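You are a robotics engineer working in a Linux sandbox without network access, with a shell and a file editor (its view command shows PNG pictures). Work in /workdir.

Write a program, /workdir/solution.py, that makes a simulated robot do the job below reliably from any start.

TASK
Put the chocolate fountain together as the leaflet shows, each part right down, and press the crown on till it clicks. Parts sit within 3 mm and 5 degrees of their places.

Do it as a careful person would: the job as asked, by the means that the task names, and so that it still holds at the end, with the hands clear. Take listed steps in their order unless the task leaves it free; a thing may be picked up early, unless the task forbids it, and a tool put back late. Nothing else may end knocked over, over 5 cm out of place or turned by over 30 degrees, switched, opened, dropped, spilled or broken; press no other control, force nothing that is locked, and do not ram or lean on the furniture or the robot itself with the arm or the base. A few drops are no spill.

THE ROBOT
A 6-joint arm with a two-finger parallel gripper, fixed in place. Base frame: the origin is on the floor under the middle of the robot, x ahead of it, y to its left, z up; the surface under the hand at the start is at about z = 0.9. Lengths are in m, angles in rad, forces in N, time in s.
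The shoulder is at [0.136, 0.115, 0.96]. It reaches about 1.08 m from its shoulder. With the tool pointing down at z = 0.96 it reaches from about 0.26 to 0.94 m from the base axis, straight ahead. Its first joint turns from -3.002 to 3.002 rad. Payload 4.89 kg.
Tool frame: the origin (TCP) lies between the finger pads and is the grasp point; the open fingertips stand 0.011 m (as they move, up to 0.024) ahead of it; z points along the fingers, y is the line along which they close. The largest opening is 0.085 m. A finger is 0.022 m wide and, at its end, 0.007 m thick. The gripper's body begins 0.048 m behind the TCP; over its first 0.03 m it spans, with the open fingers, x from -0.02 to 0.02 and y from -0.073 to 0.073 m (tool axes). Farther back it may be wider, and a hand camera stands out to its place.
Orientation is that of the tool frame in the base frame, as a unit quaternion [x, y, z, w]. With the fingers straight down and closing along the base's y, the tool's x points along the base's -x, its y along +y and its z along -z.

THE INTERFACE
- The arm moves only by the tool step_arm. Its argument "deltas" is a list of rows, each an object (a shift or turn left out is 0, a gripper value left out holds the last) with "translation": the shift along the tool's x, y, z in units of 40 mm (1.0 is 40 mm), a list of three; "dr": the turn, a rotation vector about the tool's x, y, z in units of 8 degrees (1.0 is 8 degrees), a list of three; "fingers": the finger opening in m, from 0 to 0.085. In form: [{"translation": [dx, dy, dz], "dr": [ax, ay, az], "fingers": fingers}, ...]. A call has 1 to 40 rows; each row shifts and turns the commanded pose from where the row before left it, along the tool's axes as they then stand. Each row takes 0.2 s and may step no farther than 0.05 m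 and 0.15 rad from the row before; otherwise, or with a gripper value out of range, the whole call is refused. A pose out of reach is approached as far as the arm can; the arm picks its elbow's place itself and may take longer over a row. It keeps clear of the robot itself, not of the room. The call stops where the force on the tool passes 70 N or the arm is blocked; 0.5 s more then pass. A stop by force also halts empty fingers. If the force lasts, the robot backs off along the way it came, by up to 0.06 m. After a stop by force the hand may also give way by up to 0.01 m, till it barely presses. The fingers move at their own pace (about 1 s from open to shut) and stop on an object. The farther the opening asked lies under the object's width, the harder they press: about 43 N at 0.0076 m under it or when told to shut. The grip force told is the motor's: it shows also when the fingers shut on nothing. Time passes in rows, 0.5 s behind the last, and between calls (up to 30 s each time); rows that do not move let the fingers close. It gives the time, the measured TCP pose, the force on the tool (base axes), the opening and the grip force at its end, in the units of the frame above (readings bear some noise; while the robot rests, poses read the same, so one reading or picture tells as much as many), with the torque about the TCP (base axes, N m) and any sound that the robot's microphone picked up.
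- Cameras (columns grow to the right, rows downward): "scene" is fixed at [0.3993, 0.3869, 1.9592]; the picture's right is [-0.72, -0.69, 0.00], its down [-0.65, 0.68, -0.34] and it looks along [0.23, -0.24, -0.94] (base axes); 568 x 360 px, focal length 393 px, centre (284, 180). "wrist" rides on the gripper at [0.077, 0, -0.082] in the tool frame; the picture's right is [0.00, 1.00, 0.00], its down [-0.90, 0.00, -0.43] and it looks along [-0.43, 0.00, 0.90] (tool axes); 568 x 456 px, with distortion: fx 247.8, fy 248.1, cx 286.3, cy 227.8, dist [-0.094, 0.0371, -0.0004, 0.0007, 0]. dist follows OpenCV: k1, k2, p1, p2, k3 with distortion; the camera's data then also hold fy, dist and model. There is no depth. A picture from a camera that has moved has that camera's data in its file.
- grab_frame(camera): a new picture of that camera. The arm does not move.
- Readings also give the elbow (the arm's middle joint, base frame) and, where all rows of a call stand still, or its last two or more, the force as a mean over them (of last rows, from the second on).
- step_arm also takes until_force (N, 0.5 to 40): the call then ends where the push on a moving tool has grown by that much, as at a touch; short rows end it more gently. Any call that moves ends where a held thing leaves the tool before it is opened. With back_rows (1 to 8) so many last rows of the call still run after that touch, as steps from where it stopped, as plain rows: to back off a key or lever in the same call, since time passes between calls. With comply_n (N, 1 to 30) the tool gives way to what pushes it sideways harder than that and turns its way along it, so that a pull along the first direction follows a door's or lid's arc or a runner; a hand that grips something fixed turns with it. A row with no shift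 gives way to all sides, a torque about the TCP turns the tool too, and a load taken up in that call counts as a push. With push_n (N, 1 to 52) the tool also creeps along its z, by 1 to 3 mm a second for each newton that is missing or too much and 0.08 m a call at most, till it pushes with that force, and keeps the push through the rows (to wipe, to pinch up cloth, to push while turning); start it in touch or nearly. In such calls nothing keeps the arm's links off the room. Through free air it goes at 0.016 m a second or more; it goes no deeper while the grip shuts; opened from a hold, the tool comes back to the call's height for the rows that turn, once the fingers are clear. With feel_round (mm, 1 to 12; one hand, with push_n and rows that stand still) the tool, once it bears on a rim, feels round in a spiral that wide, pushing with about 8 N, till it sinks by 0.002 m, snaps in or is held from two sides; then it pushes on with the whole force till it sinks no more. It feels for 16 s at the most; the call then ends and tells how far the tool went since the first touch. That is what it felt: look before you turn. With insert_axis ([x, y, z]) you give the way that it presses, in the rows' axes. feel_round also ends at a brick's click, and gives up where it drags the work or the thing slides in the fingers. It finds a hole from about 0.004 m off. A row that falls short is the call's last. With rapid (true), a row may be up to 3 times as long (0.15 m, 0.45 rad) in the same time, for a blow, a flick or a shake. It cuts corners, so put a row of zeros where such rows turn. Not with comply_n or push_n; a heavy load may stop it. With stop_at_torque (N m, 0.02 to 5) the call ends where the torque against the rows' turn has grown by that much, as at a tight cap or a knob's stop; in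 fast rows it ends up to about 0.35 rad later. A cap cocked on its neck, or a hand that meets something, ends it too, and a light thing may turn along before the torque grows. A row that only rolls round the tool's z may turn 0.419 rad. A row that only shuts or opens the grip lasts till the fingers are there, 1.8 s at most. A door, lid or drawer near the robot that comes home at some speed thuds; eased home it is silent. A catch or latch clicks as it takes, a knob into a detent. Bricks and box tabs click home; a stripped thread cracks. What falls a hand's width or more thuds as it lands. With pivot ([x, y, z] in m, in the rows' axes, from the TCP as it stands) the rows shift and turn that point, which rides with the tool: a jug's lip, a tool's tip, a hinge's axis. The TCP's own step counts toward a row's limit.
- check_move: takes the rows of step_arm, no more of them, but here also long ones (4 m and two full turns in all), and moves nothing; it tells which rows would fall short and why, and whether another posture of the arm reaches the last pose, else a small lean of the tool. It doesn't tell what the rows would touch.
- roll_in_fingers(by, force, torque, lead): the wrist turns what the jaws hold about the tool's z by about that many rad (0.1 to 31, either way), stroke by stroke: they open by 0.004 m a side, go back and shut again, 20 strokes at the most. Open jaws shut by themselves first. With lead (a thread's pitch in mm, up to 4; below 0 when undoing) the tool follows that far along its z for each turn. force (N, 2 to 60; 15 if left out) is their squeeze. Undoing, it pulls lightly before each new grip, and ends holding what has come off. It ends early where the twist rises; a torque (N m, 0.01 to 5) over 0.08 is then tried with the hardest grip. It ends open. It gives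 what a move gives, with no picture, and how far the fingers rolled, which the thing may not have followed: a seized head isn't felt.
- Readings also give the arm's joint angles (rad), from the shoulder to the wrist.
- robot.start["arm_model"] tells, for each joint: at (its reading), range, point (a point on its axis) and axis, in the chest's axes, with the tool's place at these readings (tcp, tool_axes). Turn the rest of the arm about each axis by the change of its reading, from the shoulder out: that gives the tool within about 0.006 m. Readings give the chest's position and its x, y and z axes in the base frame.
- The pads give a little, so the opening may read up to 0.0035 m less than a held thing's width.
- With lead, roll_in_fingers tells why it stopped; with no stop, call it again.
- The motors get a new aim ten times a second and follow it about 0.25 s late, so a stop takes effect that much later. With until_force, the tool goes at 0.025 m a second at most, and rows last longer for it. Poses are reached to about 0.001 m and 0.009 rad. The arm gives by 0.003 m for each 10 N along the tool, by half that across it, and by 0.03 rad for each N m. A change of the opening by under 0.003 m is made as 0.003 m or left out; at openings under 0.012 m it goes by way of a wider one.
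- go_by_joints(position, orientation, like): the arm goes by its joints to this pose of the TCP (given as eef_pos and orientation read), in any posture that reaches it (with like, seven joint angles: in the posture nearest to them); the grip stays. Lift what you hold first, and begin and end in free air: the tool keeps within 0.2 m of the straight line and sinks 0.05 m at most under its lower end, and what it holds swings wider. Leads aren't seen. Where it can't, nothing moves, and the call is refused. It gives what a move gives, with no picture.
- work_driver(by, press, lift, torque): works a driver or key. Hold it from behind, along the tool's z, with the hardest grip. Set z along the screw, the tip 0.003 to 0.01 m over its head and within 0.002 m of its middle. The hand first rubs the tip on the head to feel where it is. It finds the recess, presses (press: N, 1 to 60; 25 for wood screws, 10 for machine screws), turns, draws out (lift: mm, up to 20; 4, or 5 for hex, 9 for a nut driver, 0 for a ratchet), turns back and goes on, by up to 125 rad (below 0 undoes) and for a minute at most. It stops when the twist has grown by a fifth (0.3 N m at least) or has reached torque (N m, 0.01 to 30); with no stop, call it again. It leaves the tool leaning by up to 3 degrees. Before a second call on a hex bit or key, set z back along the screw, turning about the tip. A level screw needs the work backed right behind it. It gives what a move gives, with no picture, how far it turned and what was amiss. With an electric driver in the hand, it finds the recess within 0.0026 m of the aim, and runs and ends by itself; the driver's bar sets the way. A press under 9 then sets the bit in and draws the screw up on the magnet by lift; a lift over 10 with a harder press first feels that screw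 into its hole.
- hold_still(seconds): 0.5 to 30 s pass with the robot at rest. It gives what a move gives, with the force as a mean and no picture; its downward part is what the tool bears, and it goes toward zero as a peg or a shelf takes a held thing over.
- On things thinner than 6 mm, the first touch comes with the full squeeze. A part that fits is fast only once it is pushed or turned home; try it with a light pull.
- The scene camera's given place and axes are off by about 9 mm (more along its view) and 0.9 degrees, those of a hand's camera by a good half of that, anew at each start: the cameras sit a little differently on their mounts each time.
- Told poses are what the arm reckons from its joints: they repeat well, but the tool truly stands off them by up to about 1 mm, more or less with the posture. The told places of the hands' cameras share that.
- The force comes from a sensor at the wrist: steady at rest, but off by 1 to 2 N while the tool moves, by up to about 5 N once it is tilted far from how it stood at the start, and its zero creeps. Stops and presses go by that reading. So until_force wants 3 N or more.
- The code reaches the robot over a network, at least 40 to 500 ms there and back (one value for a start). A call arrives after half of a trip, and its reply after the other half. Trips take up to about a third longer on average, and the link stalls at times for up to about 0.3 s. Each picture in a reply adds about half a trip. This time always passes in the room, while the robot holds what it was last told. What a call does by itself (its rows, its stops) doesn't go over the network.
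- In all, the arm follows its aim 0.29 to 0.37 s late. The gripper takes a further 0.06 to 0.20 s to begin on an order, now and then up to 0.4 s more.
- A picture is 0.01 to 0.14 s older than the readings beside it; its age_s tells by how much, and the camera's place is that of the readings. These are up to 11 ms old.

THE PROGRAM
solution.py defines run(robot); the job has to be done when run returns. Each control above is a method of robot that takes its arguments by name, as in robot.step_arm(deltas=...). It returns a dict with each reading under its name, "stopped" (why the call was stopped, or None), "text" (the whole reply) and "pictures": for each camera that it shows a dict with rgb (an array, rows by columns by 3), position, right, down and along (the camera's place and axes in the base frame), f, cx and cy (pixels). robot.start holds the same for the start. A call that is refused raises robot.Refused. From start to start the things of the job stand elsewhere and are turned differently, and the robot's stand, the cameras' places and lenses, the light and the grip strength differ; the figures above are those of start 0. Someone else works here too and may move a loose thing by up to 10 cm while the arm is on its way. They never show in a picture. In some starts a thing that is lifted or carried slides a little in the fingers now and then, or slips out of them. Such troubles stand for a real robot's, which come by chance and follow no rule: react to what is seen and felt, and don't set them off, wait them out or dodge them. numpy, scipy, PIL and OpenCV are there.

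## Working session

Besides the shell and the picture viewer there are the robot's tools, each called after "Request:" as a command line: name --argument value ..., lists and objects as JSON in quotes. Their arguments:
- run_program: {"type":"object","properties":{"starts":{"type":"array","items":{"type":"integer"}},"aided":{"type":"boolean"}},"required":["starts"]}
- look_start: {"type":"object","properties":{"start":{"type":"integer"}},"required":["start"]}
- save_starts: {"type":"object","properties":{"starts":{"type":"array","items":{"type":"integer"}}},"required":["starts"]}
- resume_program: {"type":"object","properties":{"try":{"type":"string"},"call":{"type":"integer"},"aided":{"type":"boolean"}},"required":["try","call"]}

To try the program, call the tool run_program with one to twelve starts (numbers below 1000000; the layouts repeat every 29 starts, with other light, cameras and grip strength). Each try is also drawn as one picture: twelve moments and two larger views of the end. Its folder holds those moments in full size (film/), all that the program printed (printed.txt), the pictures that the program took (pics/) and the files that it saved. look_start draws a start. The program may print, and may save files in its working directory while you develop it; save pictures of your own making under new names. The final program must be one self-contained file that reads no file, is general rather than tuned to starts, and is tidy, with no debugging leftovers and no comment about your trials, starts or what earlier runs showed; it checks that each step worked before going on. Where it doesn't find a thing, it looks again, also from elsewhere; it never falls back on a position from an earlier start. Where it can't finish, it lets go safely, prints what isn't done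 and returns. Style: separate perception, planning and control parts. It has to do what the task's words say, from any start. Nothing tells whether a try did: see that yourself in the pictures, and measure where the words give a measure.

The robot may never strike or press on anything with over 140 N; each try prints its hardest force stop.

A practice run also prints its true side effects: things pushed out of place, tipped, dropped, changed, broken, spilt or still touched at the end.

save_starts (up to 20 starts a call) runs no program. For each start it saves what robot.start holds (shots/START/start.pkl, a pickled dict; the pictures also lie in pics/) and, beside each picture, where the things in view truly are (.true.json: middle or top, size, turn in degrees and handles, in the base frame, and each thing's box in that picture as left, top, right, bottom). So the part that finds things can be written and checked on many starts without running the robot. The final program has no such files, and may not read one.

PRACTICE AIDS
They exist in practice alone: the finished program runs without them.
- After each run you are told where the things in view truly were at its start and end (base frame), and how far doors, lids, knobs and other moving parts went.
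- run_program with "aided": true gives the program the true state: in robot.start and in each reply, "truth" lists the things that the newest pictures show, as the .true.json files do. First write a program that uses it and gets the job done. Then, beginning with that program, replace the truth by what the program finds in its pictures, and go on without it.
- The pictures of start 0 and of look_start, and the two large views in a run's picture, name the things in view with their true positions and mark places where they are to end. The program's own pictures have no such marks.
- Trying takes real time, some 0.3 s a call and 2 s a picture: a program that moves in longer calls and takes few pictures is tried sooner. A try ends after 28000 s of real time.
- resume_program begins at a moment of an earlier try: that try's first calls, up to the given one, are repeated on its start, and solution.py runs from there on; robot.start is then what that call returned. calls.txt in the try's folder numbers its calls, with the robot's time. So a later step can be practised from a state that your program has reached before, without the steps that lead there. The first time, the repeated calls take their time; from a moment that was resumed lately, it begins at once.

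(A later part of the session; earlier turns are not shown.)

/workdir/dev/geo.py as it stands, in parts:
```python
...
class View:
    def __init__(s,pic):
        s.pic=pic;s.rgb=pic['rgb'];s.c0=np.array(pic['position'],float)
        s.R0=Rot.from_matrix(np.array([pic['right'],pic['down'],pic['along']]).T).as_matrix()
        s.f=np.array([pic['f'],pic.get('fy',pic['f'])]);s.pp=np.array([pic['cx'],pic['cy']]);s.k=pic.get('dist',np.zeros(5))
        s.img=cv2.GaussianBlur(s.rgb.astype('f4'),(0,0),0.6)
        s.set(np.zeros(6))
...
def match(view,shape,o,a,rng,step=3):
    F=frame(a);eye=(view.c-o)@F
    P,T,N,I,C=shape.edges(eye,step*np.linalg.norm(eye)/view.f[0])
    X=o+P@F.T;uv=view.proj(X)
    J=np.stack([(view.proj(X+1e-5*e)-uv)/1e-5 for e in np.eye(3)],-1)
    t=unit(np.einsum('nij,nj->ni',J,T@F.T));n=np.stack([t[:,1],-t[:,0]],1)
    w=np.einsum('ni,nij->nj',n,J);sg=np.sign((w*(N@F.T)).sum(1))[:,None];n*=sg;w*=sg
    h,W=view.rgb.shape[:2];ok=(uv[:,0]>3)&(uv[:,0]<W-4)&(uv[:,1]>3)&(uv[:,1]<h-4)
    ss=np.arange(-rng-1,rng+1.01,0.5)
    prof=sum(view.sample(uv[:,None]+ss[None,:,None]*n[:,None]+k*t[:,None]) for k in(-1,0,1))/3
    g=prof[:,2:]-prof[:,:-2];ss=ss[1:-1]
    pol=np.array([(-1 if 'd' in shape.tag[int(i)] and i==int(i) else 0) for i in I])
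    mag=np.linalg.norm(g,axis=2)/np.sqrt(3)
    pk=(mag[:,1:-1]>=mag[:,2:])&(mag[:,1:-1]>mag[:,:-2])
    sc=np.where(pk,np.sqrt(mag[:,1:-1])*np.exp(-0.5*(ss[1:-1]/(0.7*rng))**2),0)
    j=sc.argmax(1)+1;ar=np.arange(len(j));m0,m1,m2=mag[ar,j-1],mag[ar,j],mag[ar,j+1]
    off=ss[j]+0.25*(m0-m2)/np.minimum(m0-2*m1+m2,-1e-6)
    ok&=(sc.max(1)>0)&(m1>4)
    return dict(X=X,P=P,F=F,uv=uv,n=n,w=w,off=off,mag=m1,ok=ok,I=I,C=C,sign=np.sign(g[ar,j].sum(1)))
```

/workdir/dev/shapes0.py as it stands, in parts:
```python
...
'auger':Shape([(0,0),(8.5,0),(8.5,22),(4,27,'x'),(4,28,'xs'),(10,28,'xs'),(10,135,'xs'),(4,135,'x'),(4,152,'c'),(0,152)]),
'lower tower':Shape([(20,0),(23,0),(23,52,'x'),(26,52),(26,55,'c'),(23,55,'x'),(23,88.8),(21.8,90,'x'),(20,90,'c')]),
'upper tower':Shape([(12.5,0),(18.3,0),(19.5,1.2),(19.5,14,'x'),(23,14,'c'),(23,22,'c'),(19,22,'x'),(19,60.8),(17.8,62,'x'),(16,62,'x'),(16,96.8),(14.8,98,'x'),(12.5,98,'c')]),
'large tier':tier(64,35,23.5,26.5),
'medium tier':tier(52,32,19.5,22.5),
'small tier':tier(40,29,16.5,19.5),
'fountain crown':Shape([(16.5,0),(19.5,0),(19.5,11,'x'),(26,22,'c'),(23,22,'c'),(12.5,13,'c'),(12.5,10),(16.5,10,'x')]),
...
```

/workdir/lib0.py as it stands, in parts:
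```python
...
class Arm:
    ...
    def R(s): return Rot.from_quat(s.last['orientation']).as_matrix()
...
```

View /workdir/tmp/a.png

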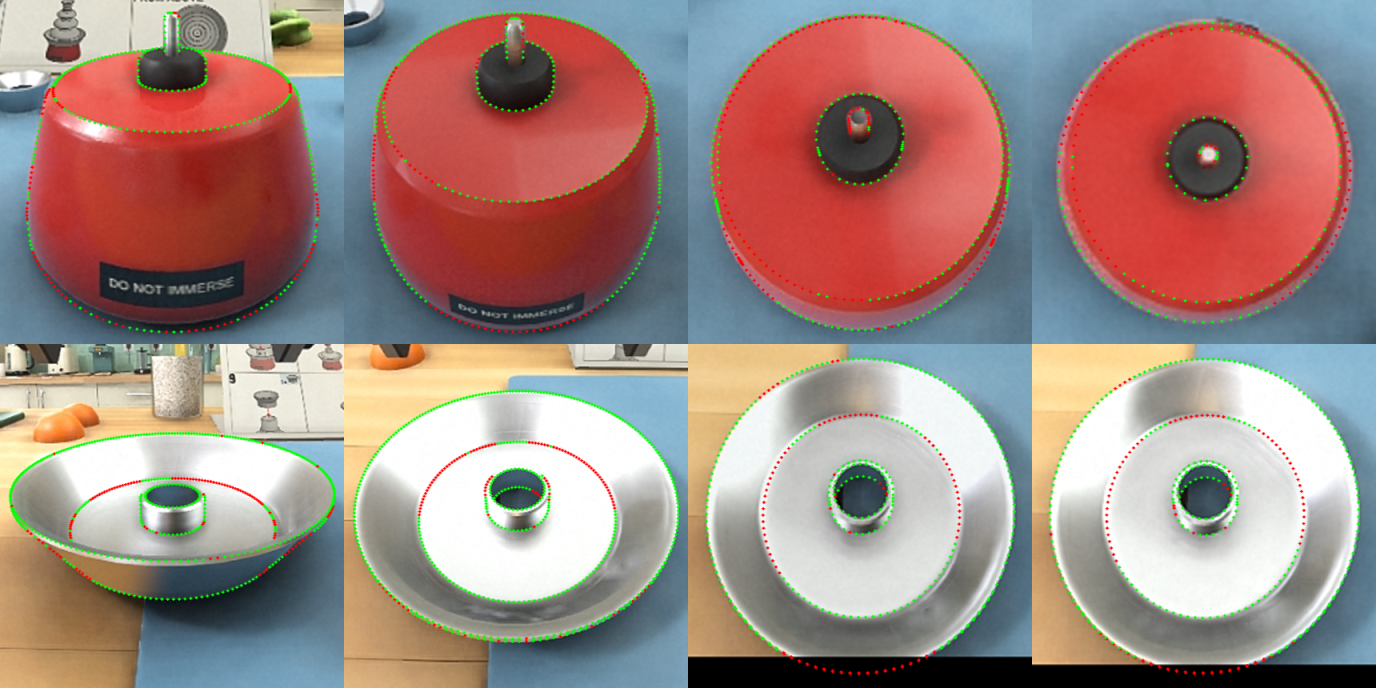

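```bash
cd /workdir; mkdir -p src; cat > src/10_models.py <<'E'
"""Assemble the chocolate fountain as its leaflet shows.

Every part is a body of revolution.  Its outline is fitted to the edges in the wrist
camera's pictures, grips and paths are planned against a model of the arm, and each
part is lowered onto its place by sight and by feel.  Lengths are in m unless told.
"""
from dataclasses import dataclass, field, replace
from itertools import product

import cv2
import numpy as np
from scipy import ndimage
from scipy.spatial.transform import Rotation

MM = 1e-3
DEG = np.pi / 180
UP = np.array([0.0, 0.0, 1.0])
COUNTER_Z = 0.9
MAT_Z = COUNTER_Z + 8 * MM


class Trouble(Exception):
    """A step did not go as planned."""


# ======================================================================== geometry

def norm(v):
    return np.linalg.norm(v, axis=-1)


def unit(v):
    return v / np.maximum(norm(v), 1e-12)[..., None]


def turn(rotvec):
    return Rotation.from_rotvec(rotvec).as_matrix()


def rotvec_of(matrix):
    return Rotation.from_matrix(matrix).as_rotvec()


def angle_between(a, b):
    return np.arctan2(norm(np.cross(a, b)), np.dot(a, b))


def shortest_turn(a, b):
    """The smallest rotation that takes direction a to direction b."""
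    across = np.cross(a, b)
    if norm(across) < 1e-9:
        across = np.cross(a, np.eye(3)[np.argmin(np.abs(a))])
    return turn(unit(across) * angle_between(a, b))


def heading(azimuth):
    return np.array([np.cos(azimuth), np.sin(azimuth), 0.0])


def across(vector, axis):
    """The part of a vector that lies across an axis."""
    return vector - np.dot(vector, axis) * axis


@dataclass(frozen=True)
class Pose:
    """A place p and axes R (as columns)."""
    p: np.ndarray
    R: np.ndarray

    def shifted(self, by):
        return Pose(self.p + by, self.R)


def tool_axes(azimuth, lean):
    """Fingers down with the camera facing `azimuth`, then leant that way by `lean`.

    A negative lean brings the camera over the grasp point, a positive one lowers it.
    """
    return turn(azimuth * UP) @ turn([0, -lean, 0]) @ np.diag([-1.0, 1.0, -1.0])


# ======================================================================== the parts

class Shape:
    """A body of revolution: a closed profile of (radius, height[, mark]) in mm.

    Corners and flanks show in a picture where they form an outline.  Marks: 'c' is a
    crease that shows from any side, 'x' a corner and 'f' a flank that is of no use.
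    """

    def __init__(self, name, profile, rests=(0,)):
        self.name = name
        self.corners = np.array([p[:2] for p in profile], float) * MM
        self.marks = [p[2] if len(p) > 2 else "" for p in profile]
        self.runs = np.roll(self.corners, -1, axis=0) - self.corners
        self.normals = unit(self.runs)[:, ::-1] * [1, -1]
        self.radius, self.height = self.corners.max(axis=0)
        self.rests = [tilt * DEG for tilt in rests]
        solid = np.zeros((800, 440), np.uint8)
        cv2.fillPoly(solid, [np.int32((self.corners / MM + [0, 110]) * 16)], 1, shift=3)
        self._distance = ((ndimage.distance_transform_edt(1 - solid)
                           - ndimage.distance_transform_edt(solid)) * 0.5 * MM)

    def distance(self, radius, height):
        """How far points lie from the surface; far points read too near."""
        row = np.clip(np.rint((height / MM + 110) * 2), 0, 799).astype(int)
        col = np.clip(np.rint(radius / MM * 2), 0, 439).astype(int)
        return self._distance[row, col]

    def depth_under_middle(self, tilt):
        """How far the lowest point lies under the middle, at a tilt."""
        radius, height = self.corners.T
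        return np.max(radius * np.sin(tilt) - (height - self.height / 2) * np.cos(tilt))

    def hides(self, points, eye):
        """Which points (own axes) this shape hides from the eye."""
        length = norm(eye - points)[:, None]
        ray = (eye - points) / length
        rise = np.where(np.abs(self.runs[:, 1]) < 1e-6, 1e-6, self.runs[:, 1])
        slope = self.runs[:, 0] / rise
        above = points[:, 2:] - self.corners[:, 1]
        r0, r1 = self.corners[:, 0] + slope * above, slope * ray[:, 2:]
        a = (ray[:, :2] ** 2).sum(1, keepdims=True) - r1 ** 2
        b = (ray[:, :2] * points[:, :2]).sum(1, keepdims=True) - r0 * r1
        c = (points[:, :2] ** 2).sum(1, keepdims=True) - r0 ** 2
        meets = b * b > a * c
        root = np.sqrt(np.maximum(b * b - a * c, 0))
        hidden = np.zeros(len(points), bool)
        for sign in (-1, 1):
            t = (-b + sign * root) / np.where(np.abs(a) < 1e-12, 1e-12, a)
            share = (above + t * ray[:, 2:]) / rise
            hidden |= (meets & (t > 0.8 * MM) & (t < length) & (share >= 0) & (share <= 1)).any(1)
        return hidden

    def edges(self, eye, spacing):
        """Points on the edges that the eye sees and their tangents, in own axes."""
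        far, bearing = np.hypot(eye[0], eye[1]), np.arctan2(eye[1], eye[0])
        found = []
        for i, ((radius, height), mark) in enumerate(zip(self.corners, self.marks)):
            before, after = self.normals[i - 1], self.normals[i]
            if radius > 0 and "x" not in mark:
                t = np.linspace(0, 2 * np.pi, max(12, int(2 * np.pi * radius / spacing)), False)
                faces = [n[0] * (far * np.cos(t) - radius) + n[1] * (eye[2] - height) > 0
                         for n in (before, after)]
                convex = before[0] * after[1] > before[1] * after[0]
                t = t[(faces[0] != faces[1]) & convex | faces[0] & faces[1] & ("c" in mark)]
                out = np.stack([np.cos(t + bearing), np.sin(t + bearing), 0 * t], 1)
                normal = unit(before + after)
                found.append((out * radius + height * UP, out[:, [1, 0, 2]] * [-1, 1, 0],
                              out * normal[0] + normal[1] * UP))
            run = self.runs[i]
            if norm(run) > 2.5 * MM and after[0] > 1e-3 and "f" not in mark:
                cosine = (radius * after[0] - after[1] * (eye[2] - height)) / (after[0] * far + 1e-12)
                if abs(cosine) < 1:
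                    count = max(1, int(norm(run) / spacing))
                    along = self.corners[i] + (np.arange(count)[:, None] + 0.5) / count * run
                    for side in (-1, 1):
                        plane = np.array([heading(bearing + side * np.arccos(cosine)), UP])
                        found.append((along @ plane, np.tile(unit(run) @ plane, (count, 1)),
                                      np.tile(after @ plane, (count, 1))))
        points, tangents, normals = (np.concatenate(x) for x in zip(*found))
        seen = ~self.hides(points + normals * 0.1 * MM, eye)
        return points[seen], tangents[seen]


def tier_shape(name, radius, height, bore):
    """A dome under a collar that is 12 mm long and 3 mm thick."""
    collar, dome = bore + 3, height - 11
    arc = [(collar + (radius - collar) * np.cos(t), dome * np.sin(t))
           for t in np.array([12, 30, 50, 70]) * DEG]
    return Shape(name, [(radius - 2, 0, "x"), (radius, 0, "c"), *arc, (collar, dome, "c"),
                        (collar, height - 1.2), (collar - 1.2, height, "x"),
                        (bore, height, "c"), (bore, dome - 1)], rests=(0, 10, 180))


BASE = Shape("base", [
    (0, 0), (67, 0), (70, 5), (69.3, 16), (65, 38), (58, 66), (54, 70, "c"), (16, 70, "c"),
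    (16, 79.5), (13.7, 82), (3.3, 82, "x"), (3.3, 99.7), (2, 101), (0, 101)])
BASIN = Shape("basin", [
    (16.5, 0), (64.5, 0), (87, 32.6), (87, 35, "c"), (84, 35, "x"), (62, 3, "x"), (19.5, 3, "c"),
    (19.5, 16.6), (18.3, 18, "x"), (16.5, 18, "c")], rests=(0, 8))
AUGER = Shape("auger", [
    (0, 0), (8.5, 0), (8.5, 22), (4, 27, "xf"), (4, 28, "xf"), (9.7, 28, "x"), (9.7, 135, "x"),
    (4, 135, "x"), (4, 152, "c"), (0, 152)], rests=(0, 90))
LOWER_TOWER = Shape("lower tower", [
    (20, 0), (23, 0), (23, 52.6, "x"), (26, 52.6), (26, 55, "c"), (23, 55, "x"), (23, 88.6),
    (21.8, 90, "x"), (20, 90, "c")], rests=(0, 90, 180))
UPPER_TOWER = Shape("upper tower", [
    (12.5, 0), (18.3, 0), (19.5, 1.2), (19.5, 14, "x"), (23, 14, "c"), (23, 22, "c"), (19, 22, "x"),
    (19, 60.8), (17.8, 62, "x"), (16, 62, "x"), (16, 96.8), (14.8, 98, "x"), (12.5, 98, "c")],
    rests=(0, 95, 180))
LARGE_TIER = tier_shape("large tier", 64, 35, 23.5)
MEDIUM_TIER = tier_shape("medium tier", 52, 32, 19.5)
SMALL_TIER = tier_shape("small tier", 40, 29, 16.5)
CROWN = Shape("crown", [
    (16.5, 0), (19.3, 0), (19.3, 11, "x"), (26, 22, "c"), (23, 22, "c"), (12.5, 13, "c"),
    (12.5, 10), (16.5, 10, "x")], rests=(0, 20, 180, 74))
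SHAPES = (BASE, BASIN, LARGE_TIER, MEDIUM_TIER, SMALL_TIER, LOWER_TOWER, UPPER_TOWER, CROWN, AUGER)


@dataclass(frozen=True)
class Body:
    """A shape at a place: the middle of its foot and its axis.

    These are in the base frame, or in the tool's frame for a body that is held.
    """
    shape: Shape
    foot: np.ndarray
    axis: np.ndarray
    held: bool = False

    def at(self, height):
        return self.foot + height * self.axis

    @property
    def middle(self):
        return self.at(self.shape.height / 2)

    @property
    def top(self):
        return self.at(self.shape.height)

    @property
    def tilt(self):
        return angle_between(self.axis, UP)

    def shifted(self, by):
        return replace(self, foot=self.foot + by)

    def in_room(self, tool):
        if not self.held:
            return self
        return Body(self.shape, tool.p + tool.R @ self.foot, tool.R @ self.axis)

    def in_hand(self, tool):
        return Body(self.shape, (self.foot - tool.p) @ tool.R, self.axis @ tool.R, held=True)

    def distance(self, points):
        offset = points - self.foot
        height = offset @ self.axis
        radius = np.sqrt(np.maximum((offset ** 2).sum(-1) - height ** 2, 0))
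        return self.shape.distance(radius, height)


# ======================================================================== the hand

def fingertip(opening):
    """How far the fingertips stand ahead of the TCP; they advance as they close."""
    link = 57 * MM
    return 11 * MM + link * (np.sqrt(1 - (opening / 2 / link - 0.103) ** 2) - 0.767)


def hand_prisms(opening):
    """Convex blocks that cover the gripper: (half width in x, outline in y and z), in mm."""
    y, z = opening / 2 / MM, fingertip(opening) / MM
    blocks = [(11, [(y, z), (y + 7.5, z), (y + 7.5, z - 38), (y, z - 38)]),
              (9, [(y + 7, z - 4), (y + 13, z - 6), (y + 17, z - 40), (y + 7, z - 40)]),
              (15, [(y + 3, z - 38), (y + 27, z - 35), (y + 34, z - 46), (y + 3, z - 50)]),
              (20, [(y + 1, z - 46), (y + 30, z - 46), (70, -66), (6, -80)]),
              (22, [(0, -48), (38, -48), (38, -80), (0, -80)]),
              (38, [(0, -68), (34, -68), (34, -85), (0, -85)])]
    return [np.array([(x, side * a, b) for x in (-half, half) for a, b in outline]) * MM
            for half, outline in blocks for side in (-1, 1)]
E
cat > src/20_perception.py <<'E'


# ======================================================================== perception

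class Mount:
    """How the wrist camera truly sits: a shift and a turn in its own axes."""

    def __init__(self):
        self.error = np.zeros(6)
        self.spread = np.array([6 * MM] * 3 + [0.7 * DEG] * 3)


class View:
    """A picture with its camera, and the hand as it stood."""

    def __init__(self, picture, mount, tool=None, opening=None):
        self.mount, self.tool = mount, tool
        self.told = Pose(np.array(picture["position"], float), Rotation.from_matrix(
            np.array([picture[k] for k in ("right", "down", "along")]).T).as_matrix())
        self.focal = np.array([picture["f"], picture.get("fy", picture["f"])])
        self.centre = np.array([picture["cx"], picture["cy"]])
        self.lens = picture.get("dist", np.zeros(5))
        self.image = cv2.GaussianBlur(np.float32(picture["rgb"]), (0, 0), 0.6)
        self.opening = opening
        self.update()
        gx, gy = (cv2.Sobel(self.image, cv2.CV_32F, *d, scale=1 / 8) for d in ((1, 0), (0, 1)))
        xx, yy, xy = ((a * b).mean(2) for a, b in ((gx, gx), (gy, gy), (gx, gy)))
        self.grain = np.sqrt(np.percentile(xx + yy, 25))
        self.sharp = np.dstack([xx - yy, 2 * xy]) / (xx + yy + 4 + 9 * self.grain ** 2)[..., None]
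        self.broad = cv2.GaussianBlur(self.sharp, (0, 0), 1.2)

    def update(self):
        """Apply the mount's error, and blank out the gripper."""
        error = self.mount.error
        self.eye = self.told.p + self.told.R @ error[:3]
        self.axes = self.told.R @ turn(error[3:])
        blocked = np.zeros(self.image.shape[:2], np.uint8)
        if self.tool is not None:
            for prism in hand_prisms(self.opening):
                corners = np.clip(self.project(self.tool.p + prism @ self.tool.R.T), -4000, 4000)
                cv2.fillConvexPoly(blocked, cv2.convexHull(np.int32(np.rint(corners))), 1)
        blocked[[0, -1]] = blocked[:, [0, -1]] = 1
        self.free = cv2.dilate(blocked, np.ones((7, 7), np.uint8)) == 0

    def project(self, points):
        local = (points - self.eye) @ self.axes
        depth = np.maximum(local[..., 2], 5 * MM)
        x, y = local[..., 0] / depth, local[..., 1] / depth
        k1, k2, p1, p2 = self.lens[:4]
        r2 = np.minimum(x * x + y * y, 3)
        gain = 1 + k1 * r2 + k2 * r2 * r2
        return np.stack([x * gain + 2 * p1 * x * y + p2 * (r2 + 2 * x * x),
                         y * gain + p1 * (r2 + 2 * y * y) + 2 * p2 * x * y], -1) * self.focal + self.centre

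    def pixels(self, uv):
        """Row and column indices, kept inside the picture."""
        rows, cols = self.free.shape
        return (np.clip(np.rint(uv[..., 1]), 0, rows - 1).astype(int),
                np.clip(np.rint(uv[..., 0]), 0, cols - 1).astype(int))

    @staticmethod
    def sample(image, uv):
        uv = np.float32(uv)
        return cv2.remap(image, uv[..., 0], uv[..., 1], cv2.INTER_CUBIC, borderMode=cv2.BORDER_REPLICATE)


@dataclass
class Outline:
    """A body's edge points in a view."""
    points: np.ndarray      # base frame
    uv: np.ndarray          # in the picture
    normal: np.ndarray      # across the edge, in the picture
    gain: np.ndarray        # pixels along the normal for a shift of the point


def outline(view, body, others=(), spacing=3.0, cropped=True):
    """The edge points of a body that a view shows, about `spacing` pixels apart."""
    body = body.in_room(view.tool)
    axes = shortest_turn(UP, body.axis)
    step = spacing * norm(view.eye - body.middle) / view.focal[0]
    points, tangents = body.shape.edges((view.eye - body.foot) @ axes, step)
    points, tangents = body.foot + points @ axes.T, tangents @ axes.T
    uv = view.project(points)
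    slope = np.stack([view.project(points + 1e-5 * e) - uv for e in np.eye(3)], -1) / 1e-5
    along = np.einsum("nij,nj->ni", slope, tangents)
    normal = unit(along)[:, ::-1] * [1, -1]
    keep = norm(along) * step > 0.25 * spacing
    if cropped:
        keep &= view.free[view.pixels(uv)]
    for other in others:
        other = other.in_room(view.tool)
        if other.shape is not body.shape and keep.any() and _may_hide(other, body, view.eye):
            axes = shortest_turn(UP, other.axis)
            keep &= ~other.shape.hides((points - other.foot) @ axes, (view.eye - other.foot) @ axes)
    return Outline(points[keep], uv[keep], normal[keep], np.einsum("ni,nij->nj", normal, slope)[keep])


def _may_hide(other, body, eye):
    sizes = [np.arcsin(min(1.0, np.hypot(b.shape.radius, b.shape.height / 2) / norm(b.middle - eye)))
             for b in (other, body)]
    return angle_between(other.middle - eye, body.middle - eye) < sum(sizes)


def find_edges(view, edge, reach):
    """How far along its normal each point's edge lies, and how much that counts."""
    steps = np.arange(-reach - 1, reach + 1.01, 0.5)
    line = edge.uv[:, None] + steps[:, None] * edge.normal[:, None]
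    tangent = edge.normal[:, None, ::-1] * [1, -1]
    profile = sum(view.sample(view.image, line + k * tangent) for k in (-1, 0, 1)) / 3
    strength = norm(profile[:, 2:] - profile[:, :-2]) / np.sqrt(3)
    left, here, right = strength[:, :-2], strength[:, 1:-1], strength[:, 2:]
    merit = np.where((here >= right) & (here > left),
                     np.sqrt(here) * np.exp(-(steps[2:-2] / reach) ** 2), 0)
    index = np.arange(len(merit)), merit.argmax(1)
    left, here, right = left[index], here[index], right[index]
    offset = steps[2:-2][index[1]] + 0.25 * (left - right) / np.minimum(left - 2 * here + right, -1e-6)
    weight = np.clip((here - 1 - 2 * view.grain) / 15, 0, 1) * (merit[index] > 0)
    return np.where(weight > 0, offset, 0), weight


def _doubled(normal):
    """A direction with its angle doubled, so that its sign does not count."""
    return np.stack([normal[:, 0] ** 2 - normal[:, 1] ** 2, 2 * normal[:, 0] * normal[:, 1]], 1)


def support(body, views, others=()):
    """How well the pictures bear out a body's edges: about 0 for not at all, up to 1."""
    total, count = 0.0, 0
    for view in views:
        edge = outline(view, body, others)
        if len(edge.uv):
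            total += (view.sample(view.sharp, edge.uv[None])[0] * _doubled(edge.normal)).sum()
            count += len(edge.uv)
    return total / max(count, 25)


@dataclass
class Guess:
    """A body with how far its point at height `pivot`, and its axis, may be off."""
    body: Body
    shift: object = 5 * MM
    tilt: object = 5 * DEG
    pivot: float = 0.0


def fit(guesses, views, others=(), reaches=(4, 3, 2, 2, 1.5), calibrate=False):
    """Move the bodies, and the camera's mount if asked, till their edges lie on the pictures'."""
    bodies = [guess.body for guess in guesses]
    mount, size = views[0].mount, 5 * len(bodies) + 6
    for reach in reaches:
        normal_matrix, pull = np.zeros((size, size)), np.zeros(size)

        def add(columns, jacobian, wanted, weight):
            normal_matrix[np.ix_(columns, columns)] += jacobian.T @ (jacobian * weight[:, None])
            pull[columns] += jacobian.T @ (weight * wanted)

        mount_columns = np.arange(size - 6, size)
        add(mount_columns, np.eye(6), -mount.error * calibrate,
            1 / (mount.spread * (1 if calibrate else 1e-5)) ** 2)
        sideways = [shortest_turn(UP, body.axis)[:, :2] for body in bodies]
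        for i, (guess, body) in enumerate(zip(guesses, bodies)):
            own = 5 * i + np.arange(5)
            add(own[:3], np.eye(3), guess.body.at(guess.pivot) - body.at(guess.pivot),
                np.ones(3) / np.square(guess.shift))
            add(own[3:], sideways[i], guess.body.axis - body.axis, np.ones(3) / np.square(guess.tilt))
            for view in views:
                edge = outline(view, body, [*bodies, *others])
                if not len(edge.uv):
                    continue
                offset, weight = find_edges(view, edge, reach)
                frame = view.tool.R if body.held else np.eye(3)
                moment = np.cross(edge.points - body.in_room(view.tool).at(guess.pivot), edge.gain)
                jacobian = np.hstack([
                    edge.gain @ frame, moment @ frame @ np.cross(body.axis, sideways[i].T).T,
                    -edge.gain @ view.told.R, -np.cross(edge.points - view.eye, edge.gain) @ view.axes])
                add(np.r_[own, mount_columns], jacobian, offset,
                    weight / (1 + (4 * offset / reach) ** 2) / (0.5 * reach) ** 2)
        step = np.linalg.solve(normal_matrix, pull)
        for i, (guess, body) in enumerate(zip(guesses, bodies)):
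            axis = unit(body.axis + sideways[i] @ step[5 * i + 3:5 * i + 5])
            foot = body.at(guess.pivot) + step[5 * i:5 * i + 3] - guess.pivot * axis
            bodies[i] = replace(body, foot=foot, axis=axis)
        if calibrate:
            mount.error = mount.error + step[-6:]
            for view in views:
                view.update()
    return bodies


# ------------------------------------------------------------------------ finding things

@dataclass(frozen=True)
class Mat:
    """The draining mat; its x points away from the robot, across its short side."""
    centre: np.ndarray
    axes: np.ndarray
    half: np.ndarray

    def local(self, points):
        return (points[..., :2] - self.centre) @ self.axes

    def point(self, x, y, z=MAT_Z):
        return np.append(self.centre + self.axes @ [x, y], z)

    def inset(self, points):
        """How far inside the edge points lie."""
        return (self.half - np.abs(self.local(points))).min(-1)


def _plan_grid(z, pitch):
    """Points all over the counter within the arm's reach."""
    x, y = np.meshgrid(np.arange(0.25, 1.15, pitch), np.arange(-0.9, 1.0, pitch), indexing="ij")
    return np.dstack([x, y, np.full_like(x, z)])


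def _colour_map(views, grid, test):
    """The share of the views in which each grid point passes a test of its colour."""
    votes, seen = np.zeros(grid.shape[:2]), np.zeros(grid.shape[:2])
    for view in views:
        index = view.pixels(view.project(grid))
        free = view.free[index] & ((grid - view.eye) @ view.axes[:, 2] > 0)
        votes += free & test(*np.moveaxis(view.image[index] + 1, -1, 0))
        seen += free
    return votes / np.maximum(seen, 1)


def _is_blue(red, green, blue):
    return (blue > 1.13 * red) & (green > 1.04 * red) & (blue > 0.95 * green) & (blue > 45)


def _is_red(red, green, blue):
    return (red > 1.9 * green) & (blue > 0.62 * green) & (red > 60)


def find_mat(views, pitch=4 * MM):
    grid = _plan_grid(MAT_Z, pitch)
    blue = ndimage.binary_opening(_colour_map(views, grid, _is_blue) > 0.3, np.ones((3, 3)))
    labels, count = ndimage.label(blue)
    if not count:
        return None
    patch = labels == 1 + np.argmax(np.bincount(labels.ravel())[1:])
    if patch.sum() * pitch ** 2 < 0.05:
        return None
    points = grid[patch][:, :2]
    corners = cv2.boxPoints(cv2.minAreaRect(np.float32(points)))
    short = unit(min(corners[1] - corners[0], corners[2] - corners[1], key=norm))
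    short = short * np.sign(short @ corners.mean(0))
    axes = np.array([short, [-short[1], short[0]]], float).T
    low, high = np.percentile(points @ axes, [0.3, 99.7], axis=0)
    return Mat(axes @ (low + high) / 2, axes, (high - low + pitch) / 2)


def find_red_patch(views, mat):
    """Roughly where the red base stands, or None."""
    grid = _plan_grid(MAT_Z + 0.06, 5 * MM)
    red = _colour_map(views, grid, _is_red) * (mat.inset(grid) > -0.2) * (mat.local(grid)[..., 0] < mat.half[0])
    red = ndimage.gaussian_filter(red, 7)
    best = np.unravel_index(np.argmax(red), red.shape)
    return grid[best][:2] if red[best] > 0.3 else None


def busy_spots(views, mat, known, pitch=4 * MM):
    """Places on and round the mat with edges near them that no known body explains."""
    spots = _plan_grid(MAT_Z + 0.015, pitch).reshape(-1, 3)
    spots = spots[(mat.inset(spots) > -0.3) & (mat.local(spots)[:, 0] < mat.half[0] + 0.04)]
    for body in known:
        if body.tilt < 45 * DEG:
            spots = spots[norm(spots[:, :2] - body.middle[:2]) > body.shape.radius]
        else:
            spots = spots[body.distance(spots) > 8 * MM]
    busy, seen = np.zeros(len(spots)), np.zeros(len(spots))
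    for view in views:
        index = view.pixels(view.project(spots))
        busy += view.free[index] * cv2.GaussianBlur(norm(view.sharp), (0, 0), 8)[index]
        seen += view.free[index]
    return spots[busy > 0.25 * np.maximum(seen, 1)][:, :2]


def _scan(shape, axis, spots, views, mat, keep):
    """The best few places for a shape that rests with its axis one way."""
    tilt = angle_between(axis, UP)
    floor = np.interp(mat.inset(spots), [-0.01, 0.01], [COUNTER_Z, MAT_Z])
    feet = np.c_[spots, floor + shape.depth_under_middle(tilt)] - axis * shape.height / 2
    _, tiles = np.unique(np.floor(spots / 0.07) @ [1, 1000], return_inverse=True)
    total, count = np.zeros(len(spots)), np.zeros(len(spots))
    for tile in range(tiles.max() + 1):
        members = np.flatnonzero(tiles == tile)
        sample = Body(shape, feet[members].mean(0), axis)
        for view in views:
            if not view.free[view.pixels(view.project(feet[members] + axis * shape.height / 2))].any():
                continue
            edge = outline(view, sample, spacing=4 + shape.radius / 0.015, cropped=False)
            index = view.pixels(view.project(edge.points + (feet[members] - sample.foot)[:, None]))
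            free = view.free[index]
            total[members] += ((view.broad[index] * _doubled(edge.normal)).sum(-1) * free).sum(1)
            count[members] += free.sum(1)
    score, best = total / (count + 15), []
    for _ in range(keep):
        i = np.argmax(score)
        best.append((score[i], Body(shape, feet[i], axis)))
        score[norm(spots - spots[i]) < 0.02] = -1
    return best


def detect(shape, views, mat, known, spots):
    """Search the spots for a shape in each way that it can rest; gives (support, body)."""
    best = (0.0, None)
    for tilt in shape.rests if len(spots) else ():
        ways = int(np.ceil(np.sin(tilt) * 24 - 1e-6)) or 1
        axes = [np.sin(tilt) * heading(2 * np.pi * k / ways) + np.cos(tilt) * UP for k in range(ways)]
        hits = [hit for axis in axes for hit in _scan(shape, axis, spots, views, mat, 4 if ways == 1 else 2)]
        for _, body in sorted(hits, key=lambda hit: -hit[0])[:4 if ways == 1 else 8]:
            body, = fit([Guess(body, 6 * MM, 8 * DEG, shape.height / 2)], views, known, (4, 3, 3, 2, 2, 1.5))
            if abs(body.middle[2] - shape.depth_under_middle(body.tilt) - MAT_Z + 4 * MM) < 12 * MM:
                best = max(best, (support(body, views, known), body), key=lambda hit: hit[0])
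        if best[0] > SURE:
            break
    return best


SURE, PLAUSIBLE = 0.6, 0.42
E
cat > dev/common.py <<'E'
import sys,glob,pickle,json,types,os
import numpy as np,cv2
np.set_printoptions(precision=2,suppress=True,linewidth=160)
def load_src():
    m=types.ModuleType('S');sys.modules['S']=m
    src=''.join(open(f).read() for f in sorted(glob.glob('/workdir/src/*.py')))
    open('/workdir/tmp/_S.py','w').write(src)
    exec(compile(src,'/workdir/tmp/_S.py','exec'),m.__dict__);return m
S=load_src()
def overlay(view,bodies,scale=2,crop=None,mask=True):
    im=np.uint8(np.clip(view.image,0,255))[:,:,::-1].copy()
    if mask:
        e=cv2.morphologyEx(np.uint8(view.free),cv2.MORPH_GRADIENT,np.ones((2,2),np.uint8))>0; im[e]=(255,0,255)
    im=cv2.resize(im,None,fx=scale,fy=scale,interpolation=cv2.INTER_CUBIC)
    for b in bodies:
        e=S.outline(view,b,bodies)
        if not len(e.uv): continue
        off,w=S.find_edges(view,e,2)
        for p,o,k in zip(e.uv,off,w):
            cv2.circle(im,tuple(np.int32(((p+.5)*scale-.5)*16).tolist()),14,(0,255,0) if k>0 and abs(o)<.7 else (0,0,255),-1,cv2.LINE_AA,4)
    if crop: im=im[int(crop[1]*scale):int(crop[3]*scale),int(crop[0]*scale):int(crop[2]*scale)]
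    return im[::-1,::-1].copy()
def tile(ims,out,cols=3):
    ims=list(ims)
    while len(ims)%cols: ims.append(ims[0]*0)
    cv2.imwrite(out,np.vstack([np.hstack(ims[i:i+cols]) for i in range(0,len(ims),cols)]))
E
cat > dev/t1.py <<'E'
from common import *
ims=[]
for w in (85,40,0):
    d=pickle.load(open(f'/workdir/runs/006_start6/fing{w}.pkl','rb'))
    v=S.View(d['pic'],S.Mount(),S.Pose(d['p'],d['R']),w/1000);ims.append(overlay(v,[],1,(0,200,568,456)))
m=S.Mount();m.error=np.array([-.00227,-.00236,-.00667,*np.radians([-.63,.1,.28])])
for n in ('fountain_base_88','lower_tower_88','large_tier_64'):
    d=pickle.load(open(f'/workdir/runs/005_start4/v_{n}.pkl','rb'))
    v=S.View(d['pic'],m,S.Pose(d['p'],d['R']),.085);ims.append(overlay(v,[],1,(0,200,568,456)))
tile(ims,'/workdir/tmp/a.png')
for s in range(40):
    st=pickle.load(open(f'/workdir/shots/{s}/start.pkl','rb'))
    v=S.View(st['pictures']['scene'],S.Mount());mat=S.find_mat([v])
    t={x['name']:x for x in json.load(open(f'/workdir/shots/{s}/pics/000_scene.true.json'))['things']}
    r=S.find_red_patch([v],mat) if mat else None
    print(s,None if mat is None else (mat.centre,mat.half,mat.axes[1,0].round(2)),None if r is None else r-t['fountain base']['centre'][:2],end='; ' if s%2==0 else '\n')
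E
cd dev; python3 t1.py | sed 's/array//g;s/np.float64//g'
```

```text
0 (([0.76, 0.17]), ([0.16, 0.38]), (0.0)) [-0.01  0.03]; 1 (([0.74, 0.16]), ([0.16, 0.39]), (0.0)) [ 0.01 -0.01]
2 (([0.81, 0.16]), ([0.16, 0.38]), (0.01)) [-0.   -0.02]; 3 (([0.7, 0.3]), ([0.16, 0.37]), (-0.01)) [-0.03  0.01]
4 (([0.71, 0.26]), ([0.22, 0.38]), (0.0)) [0.   0.01]; 5 (([0.77, 0.28]), ([0.16, 0.39]), (0.0)) [0.01 0.  ]
6 (([0.84, 0.16]), ([0.16, 0.4 ]), (0.01)) [-0.    0.01]; 7 (([0.74, 0.37]), ([0.16, 0.38]), (-0.02)) [-0.02  0.02]
8 (([0.72, 0.21]), ([0.16, 0.38]), (0.0)) [-0.02  0.01]; 9 (([0.75, 0.13]), ([0.16, 0.38]), (0.0)) [-0.02  0.02]
10 (([0.83, 0.17]), ([0.16, 0.39]), (0.0)) [ 0. -0.]; 11 (([0.81, 0.3 ]), ([0.16, 0.38]), (0.01)) [-0.03  0.05]
12 (([0.76, 0.18]), ([0.16, 0.39]), (0.01)) [0. 0.]; 13 (([0.81, 0.16]), ([0.16, 0.38]), (0.02)) [0.01 0.01]
14 (([0.84, 0.13]), ([0.16, 0.39]), (0.01)) [0.   0.03]; 15 (([0.74, 0.16]), ([0.16, 0.39]), (0.01)) [0.01 0.  ]
16 (([0.81, 0.1 ]), ([0.16, 0.39]), (-0.02)) [-0.01 -0.01]; 17 (([0.72, 0.08]), ([0.24, 0.42]), (-0.02)) [-0.02 -0.01]
18 (([0.76, 0.2 ]), ([0.16, 0.39]), (0.0)) [-0.01 -0.01]; 19 (([0.76, 0.18]), ([0.16, 0.39]), (0.0)) [-0.02  0.  ]
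20 (([0.69, 0.22]), ([0.16, 0.38]), (-0.01)) [-0.03 -0.  ]; 21 (([0.55, 0.11]), ([0.24, 0.44]), (0.01)) [-0.04  0.01]
22 (([0.77, 0.29]), ([0.16, 0.38]), (-0.01)) [-0.01  0.02]; 23 (([0.81, 0.22]), ([0.16, 0.38]), (0.0)) [-0.03  0.02]
24 (([0.55, 0.26]), ([0.29, 0.39]), (0.0)) [0.   0.02]; 25 (([0.76, 0.28]), ([0.16, 0.39]), (0.01)) [-0.02  0.01]
26 (([0.71, 0.17]), ([0.16, 0.38]), (0.01)) [-0.01  0.01]; 27 (([0.81, 0.17]), ([0.16, 0.38]), (0.0)) [-0.03  0.01]
28 (([0.78, 0.17]), ([0.16, 0.39]), (0.0)) [0. 0.]; 29 (([0.75, 0.14]), ([0.16, 0.38]), (-0.01)) [-0.02 -0.04]
30 (([0.71, 0.17]), ([0.16, 0.39]), (-0.01)) [-0.01  0.  ]; 31 (([0.82, 0.18]), ([0.16, 0.38]), (-0.01)) [0.01 0.  ]
32 (([0.71, 0.25]), ([0.16, 0.39]), (0.01)) [-0.03 -0.  ]; 33 (([0.76, 0.23]), ([0.16, 0.39]), (0.02)) [-0.01  0.  ]
34 (([0.77, 0.27]), ([0.16, 0.39]), (-0.01)) [ 0. -0.]; 35 (([0.81, 0.16]), ([0.16, 0.38]), (0.0)) [-0.03 -0.01]
36 (([0.73, 0.35]), ([0.16, 0.38]), (-0.02)) [-0.02  0.  ]; 37 (([0.73, 0.24]), ([0.16, 0.39]), (0.0)) [-0.01 -0.01]
38 (([0.79, 0.13]), ([0.16, 0.39]), (-0.0)) [0.01 0.01]; 39 (([0.83, 0.17]), ([0.16, 0.39]), (-0.01)) [0. 0.]
```

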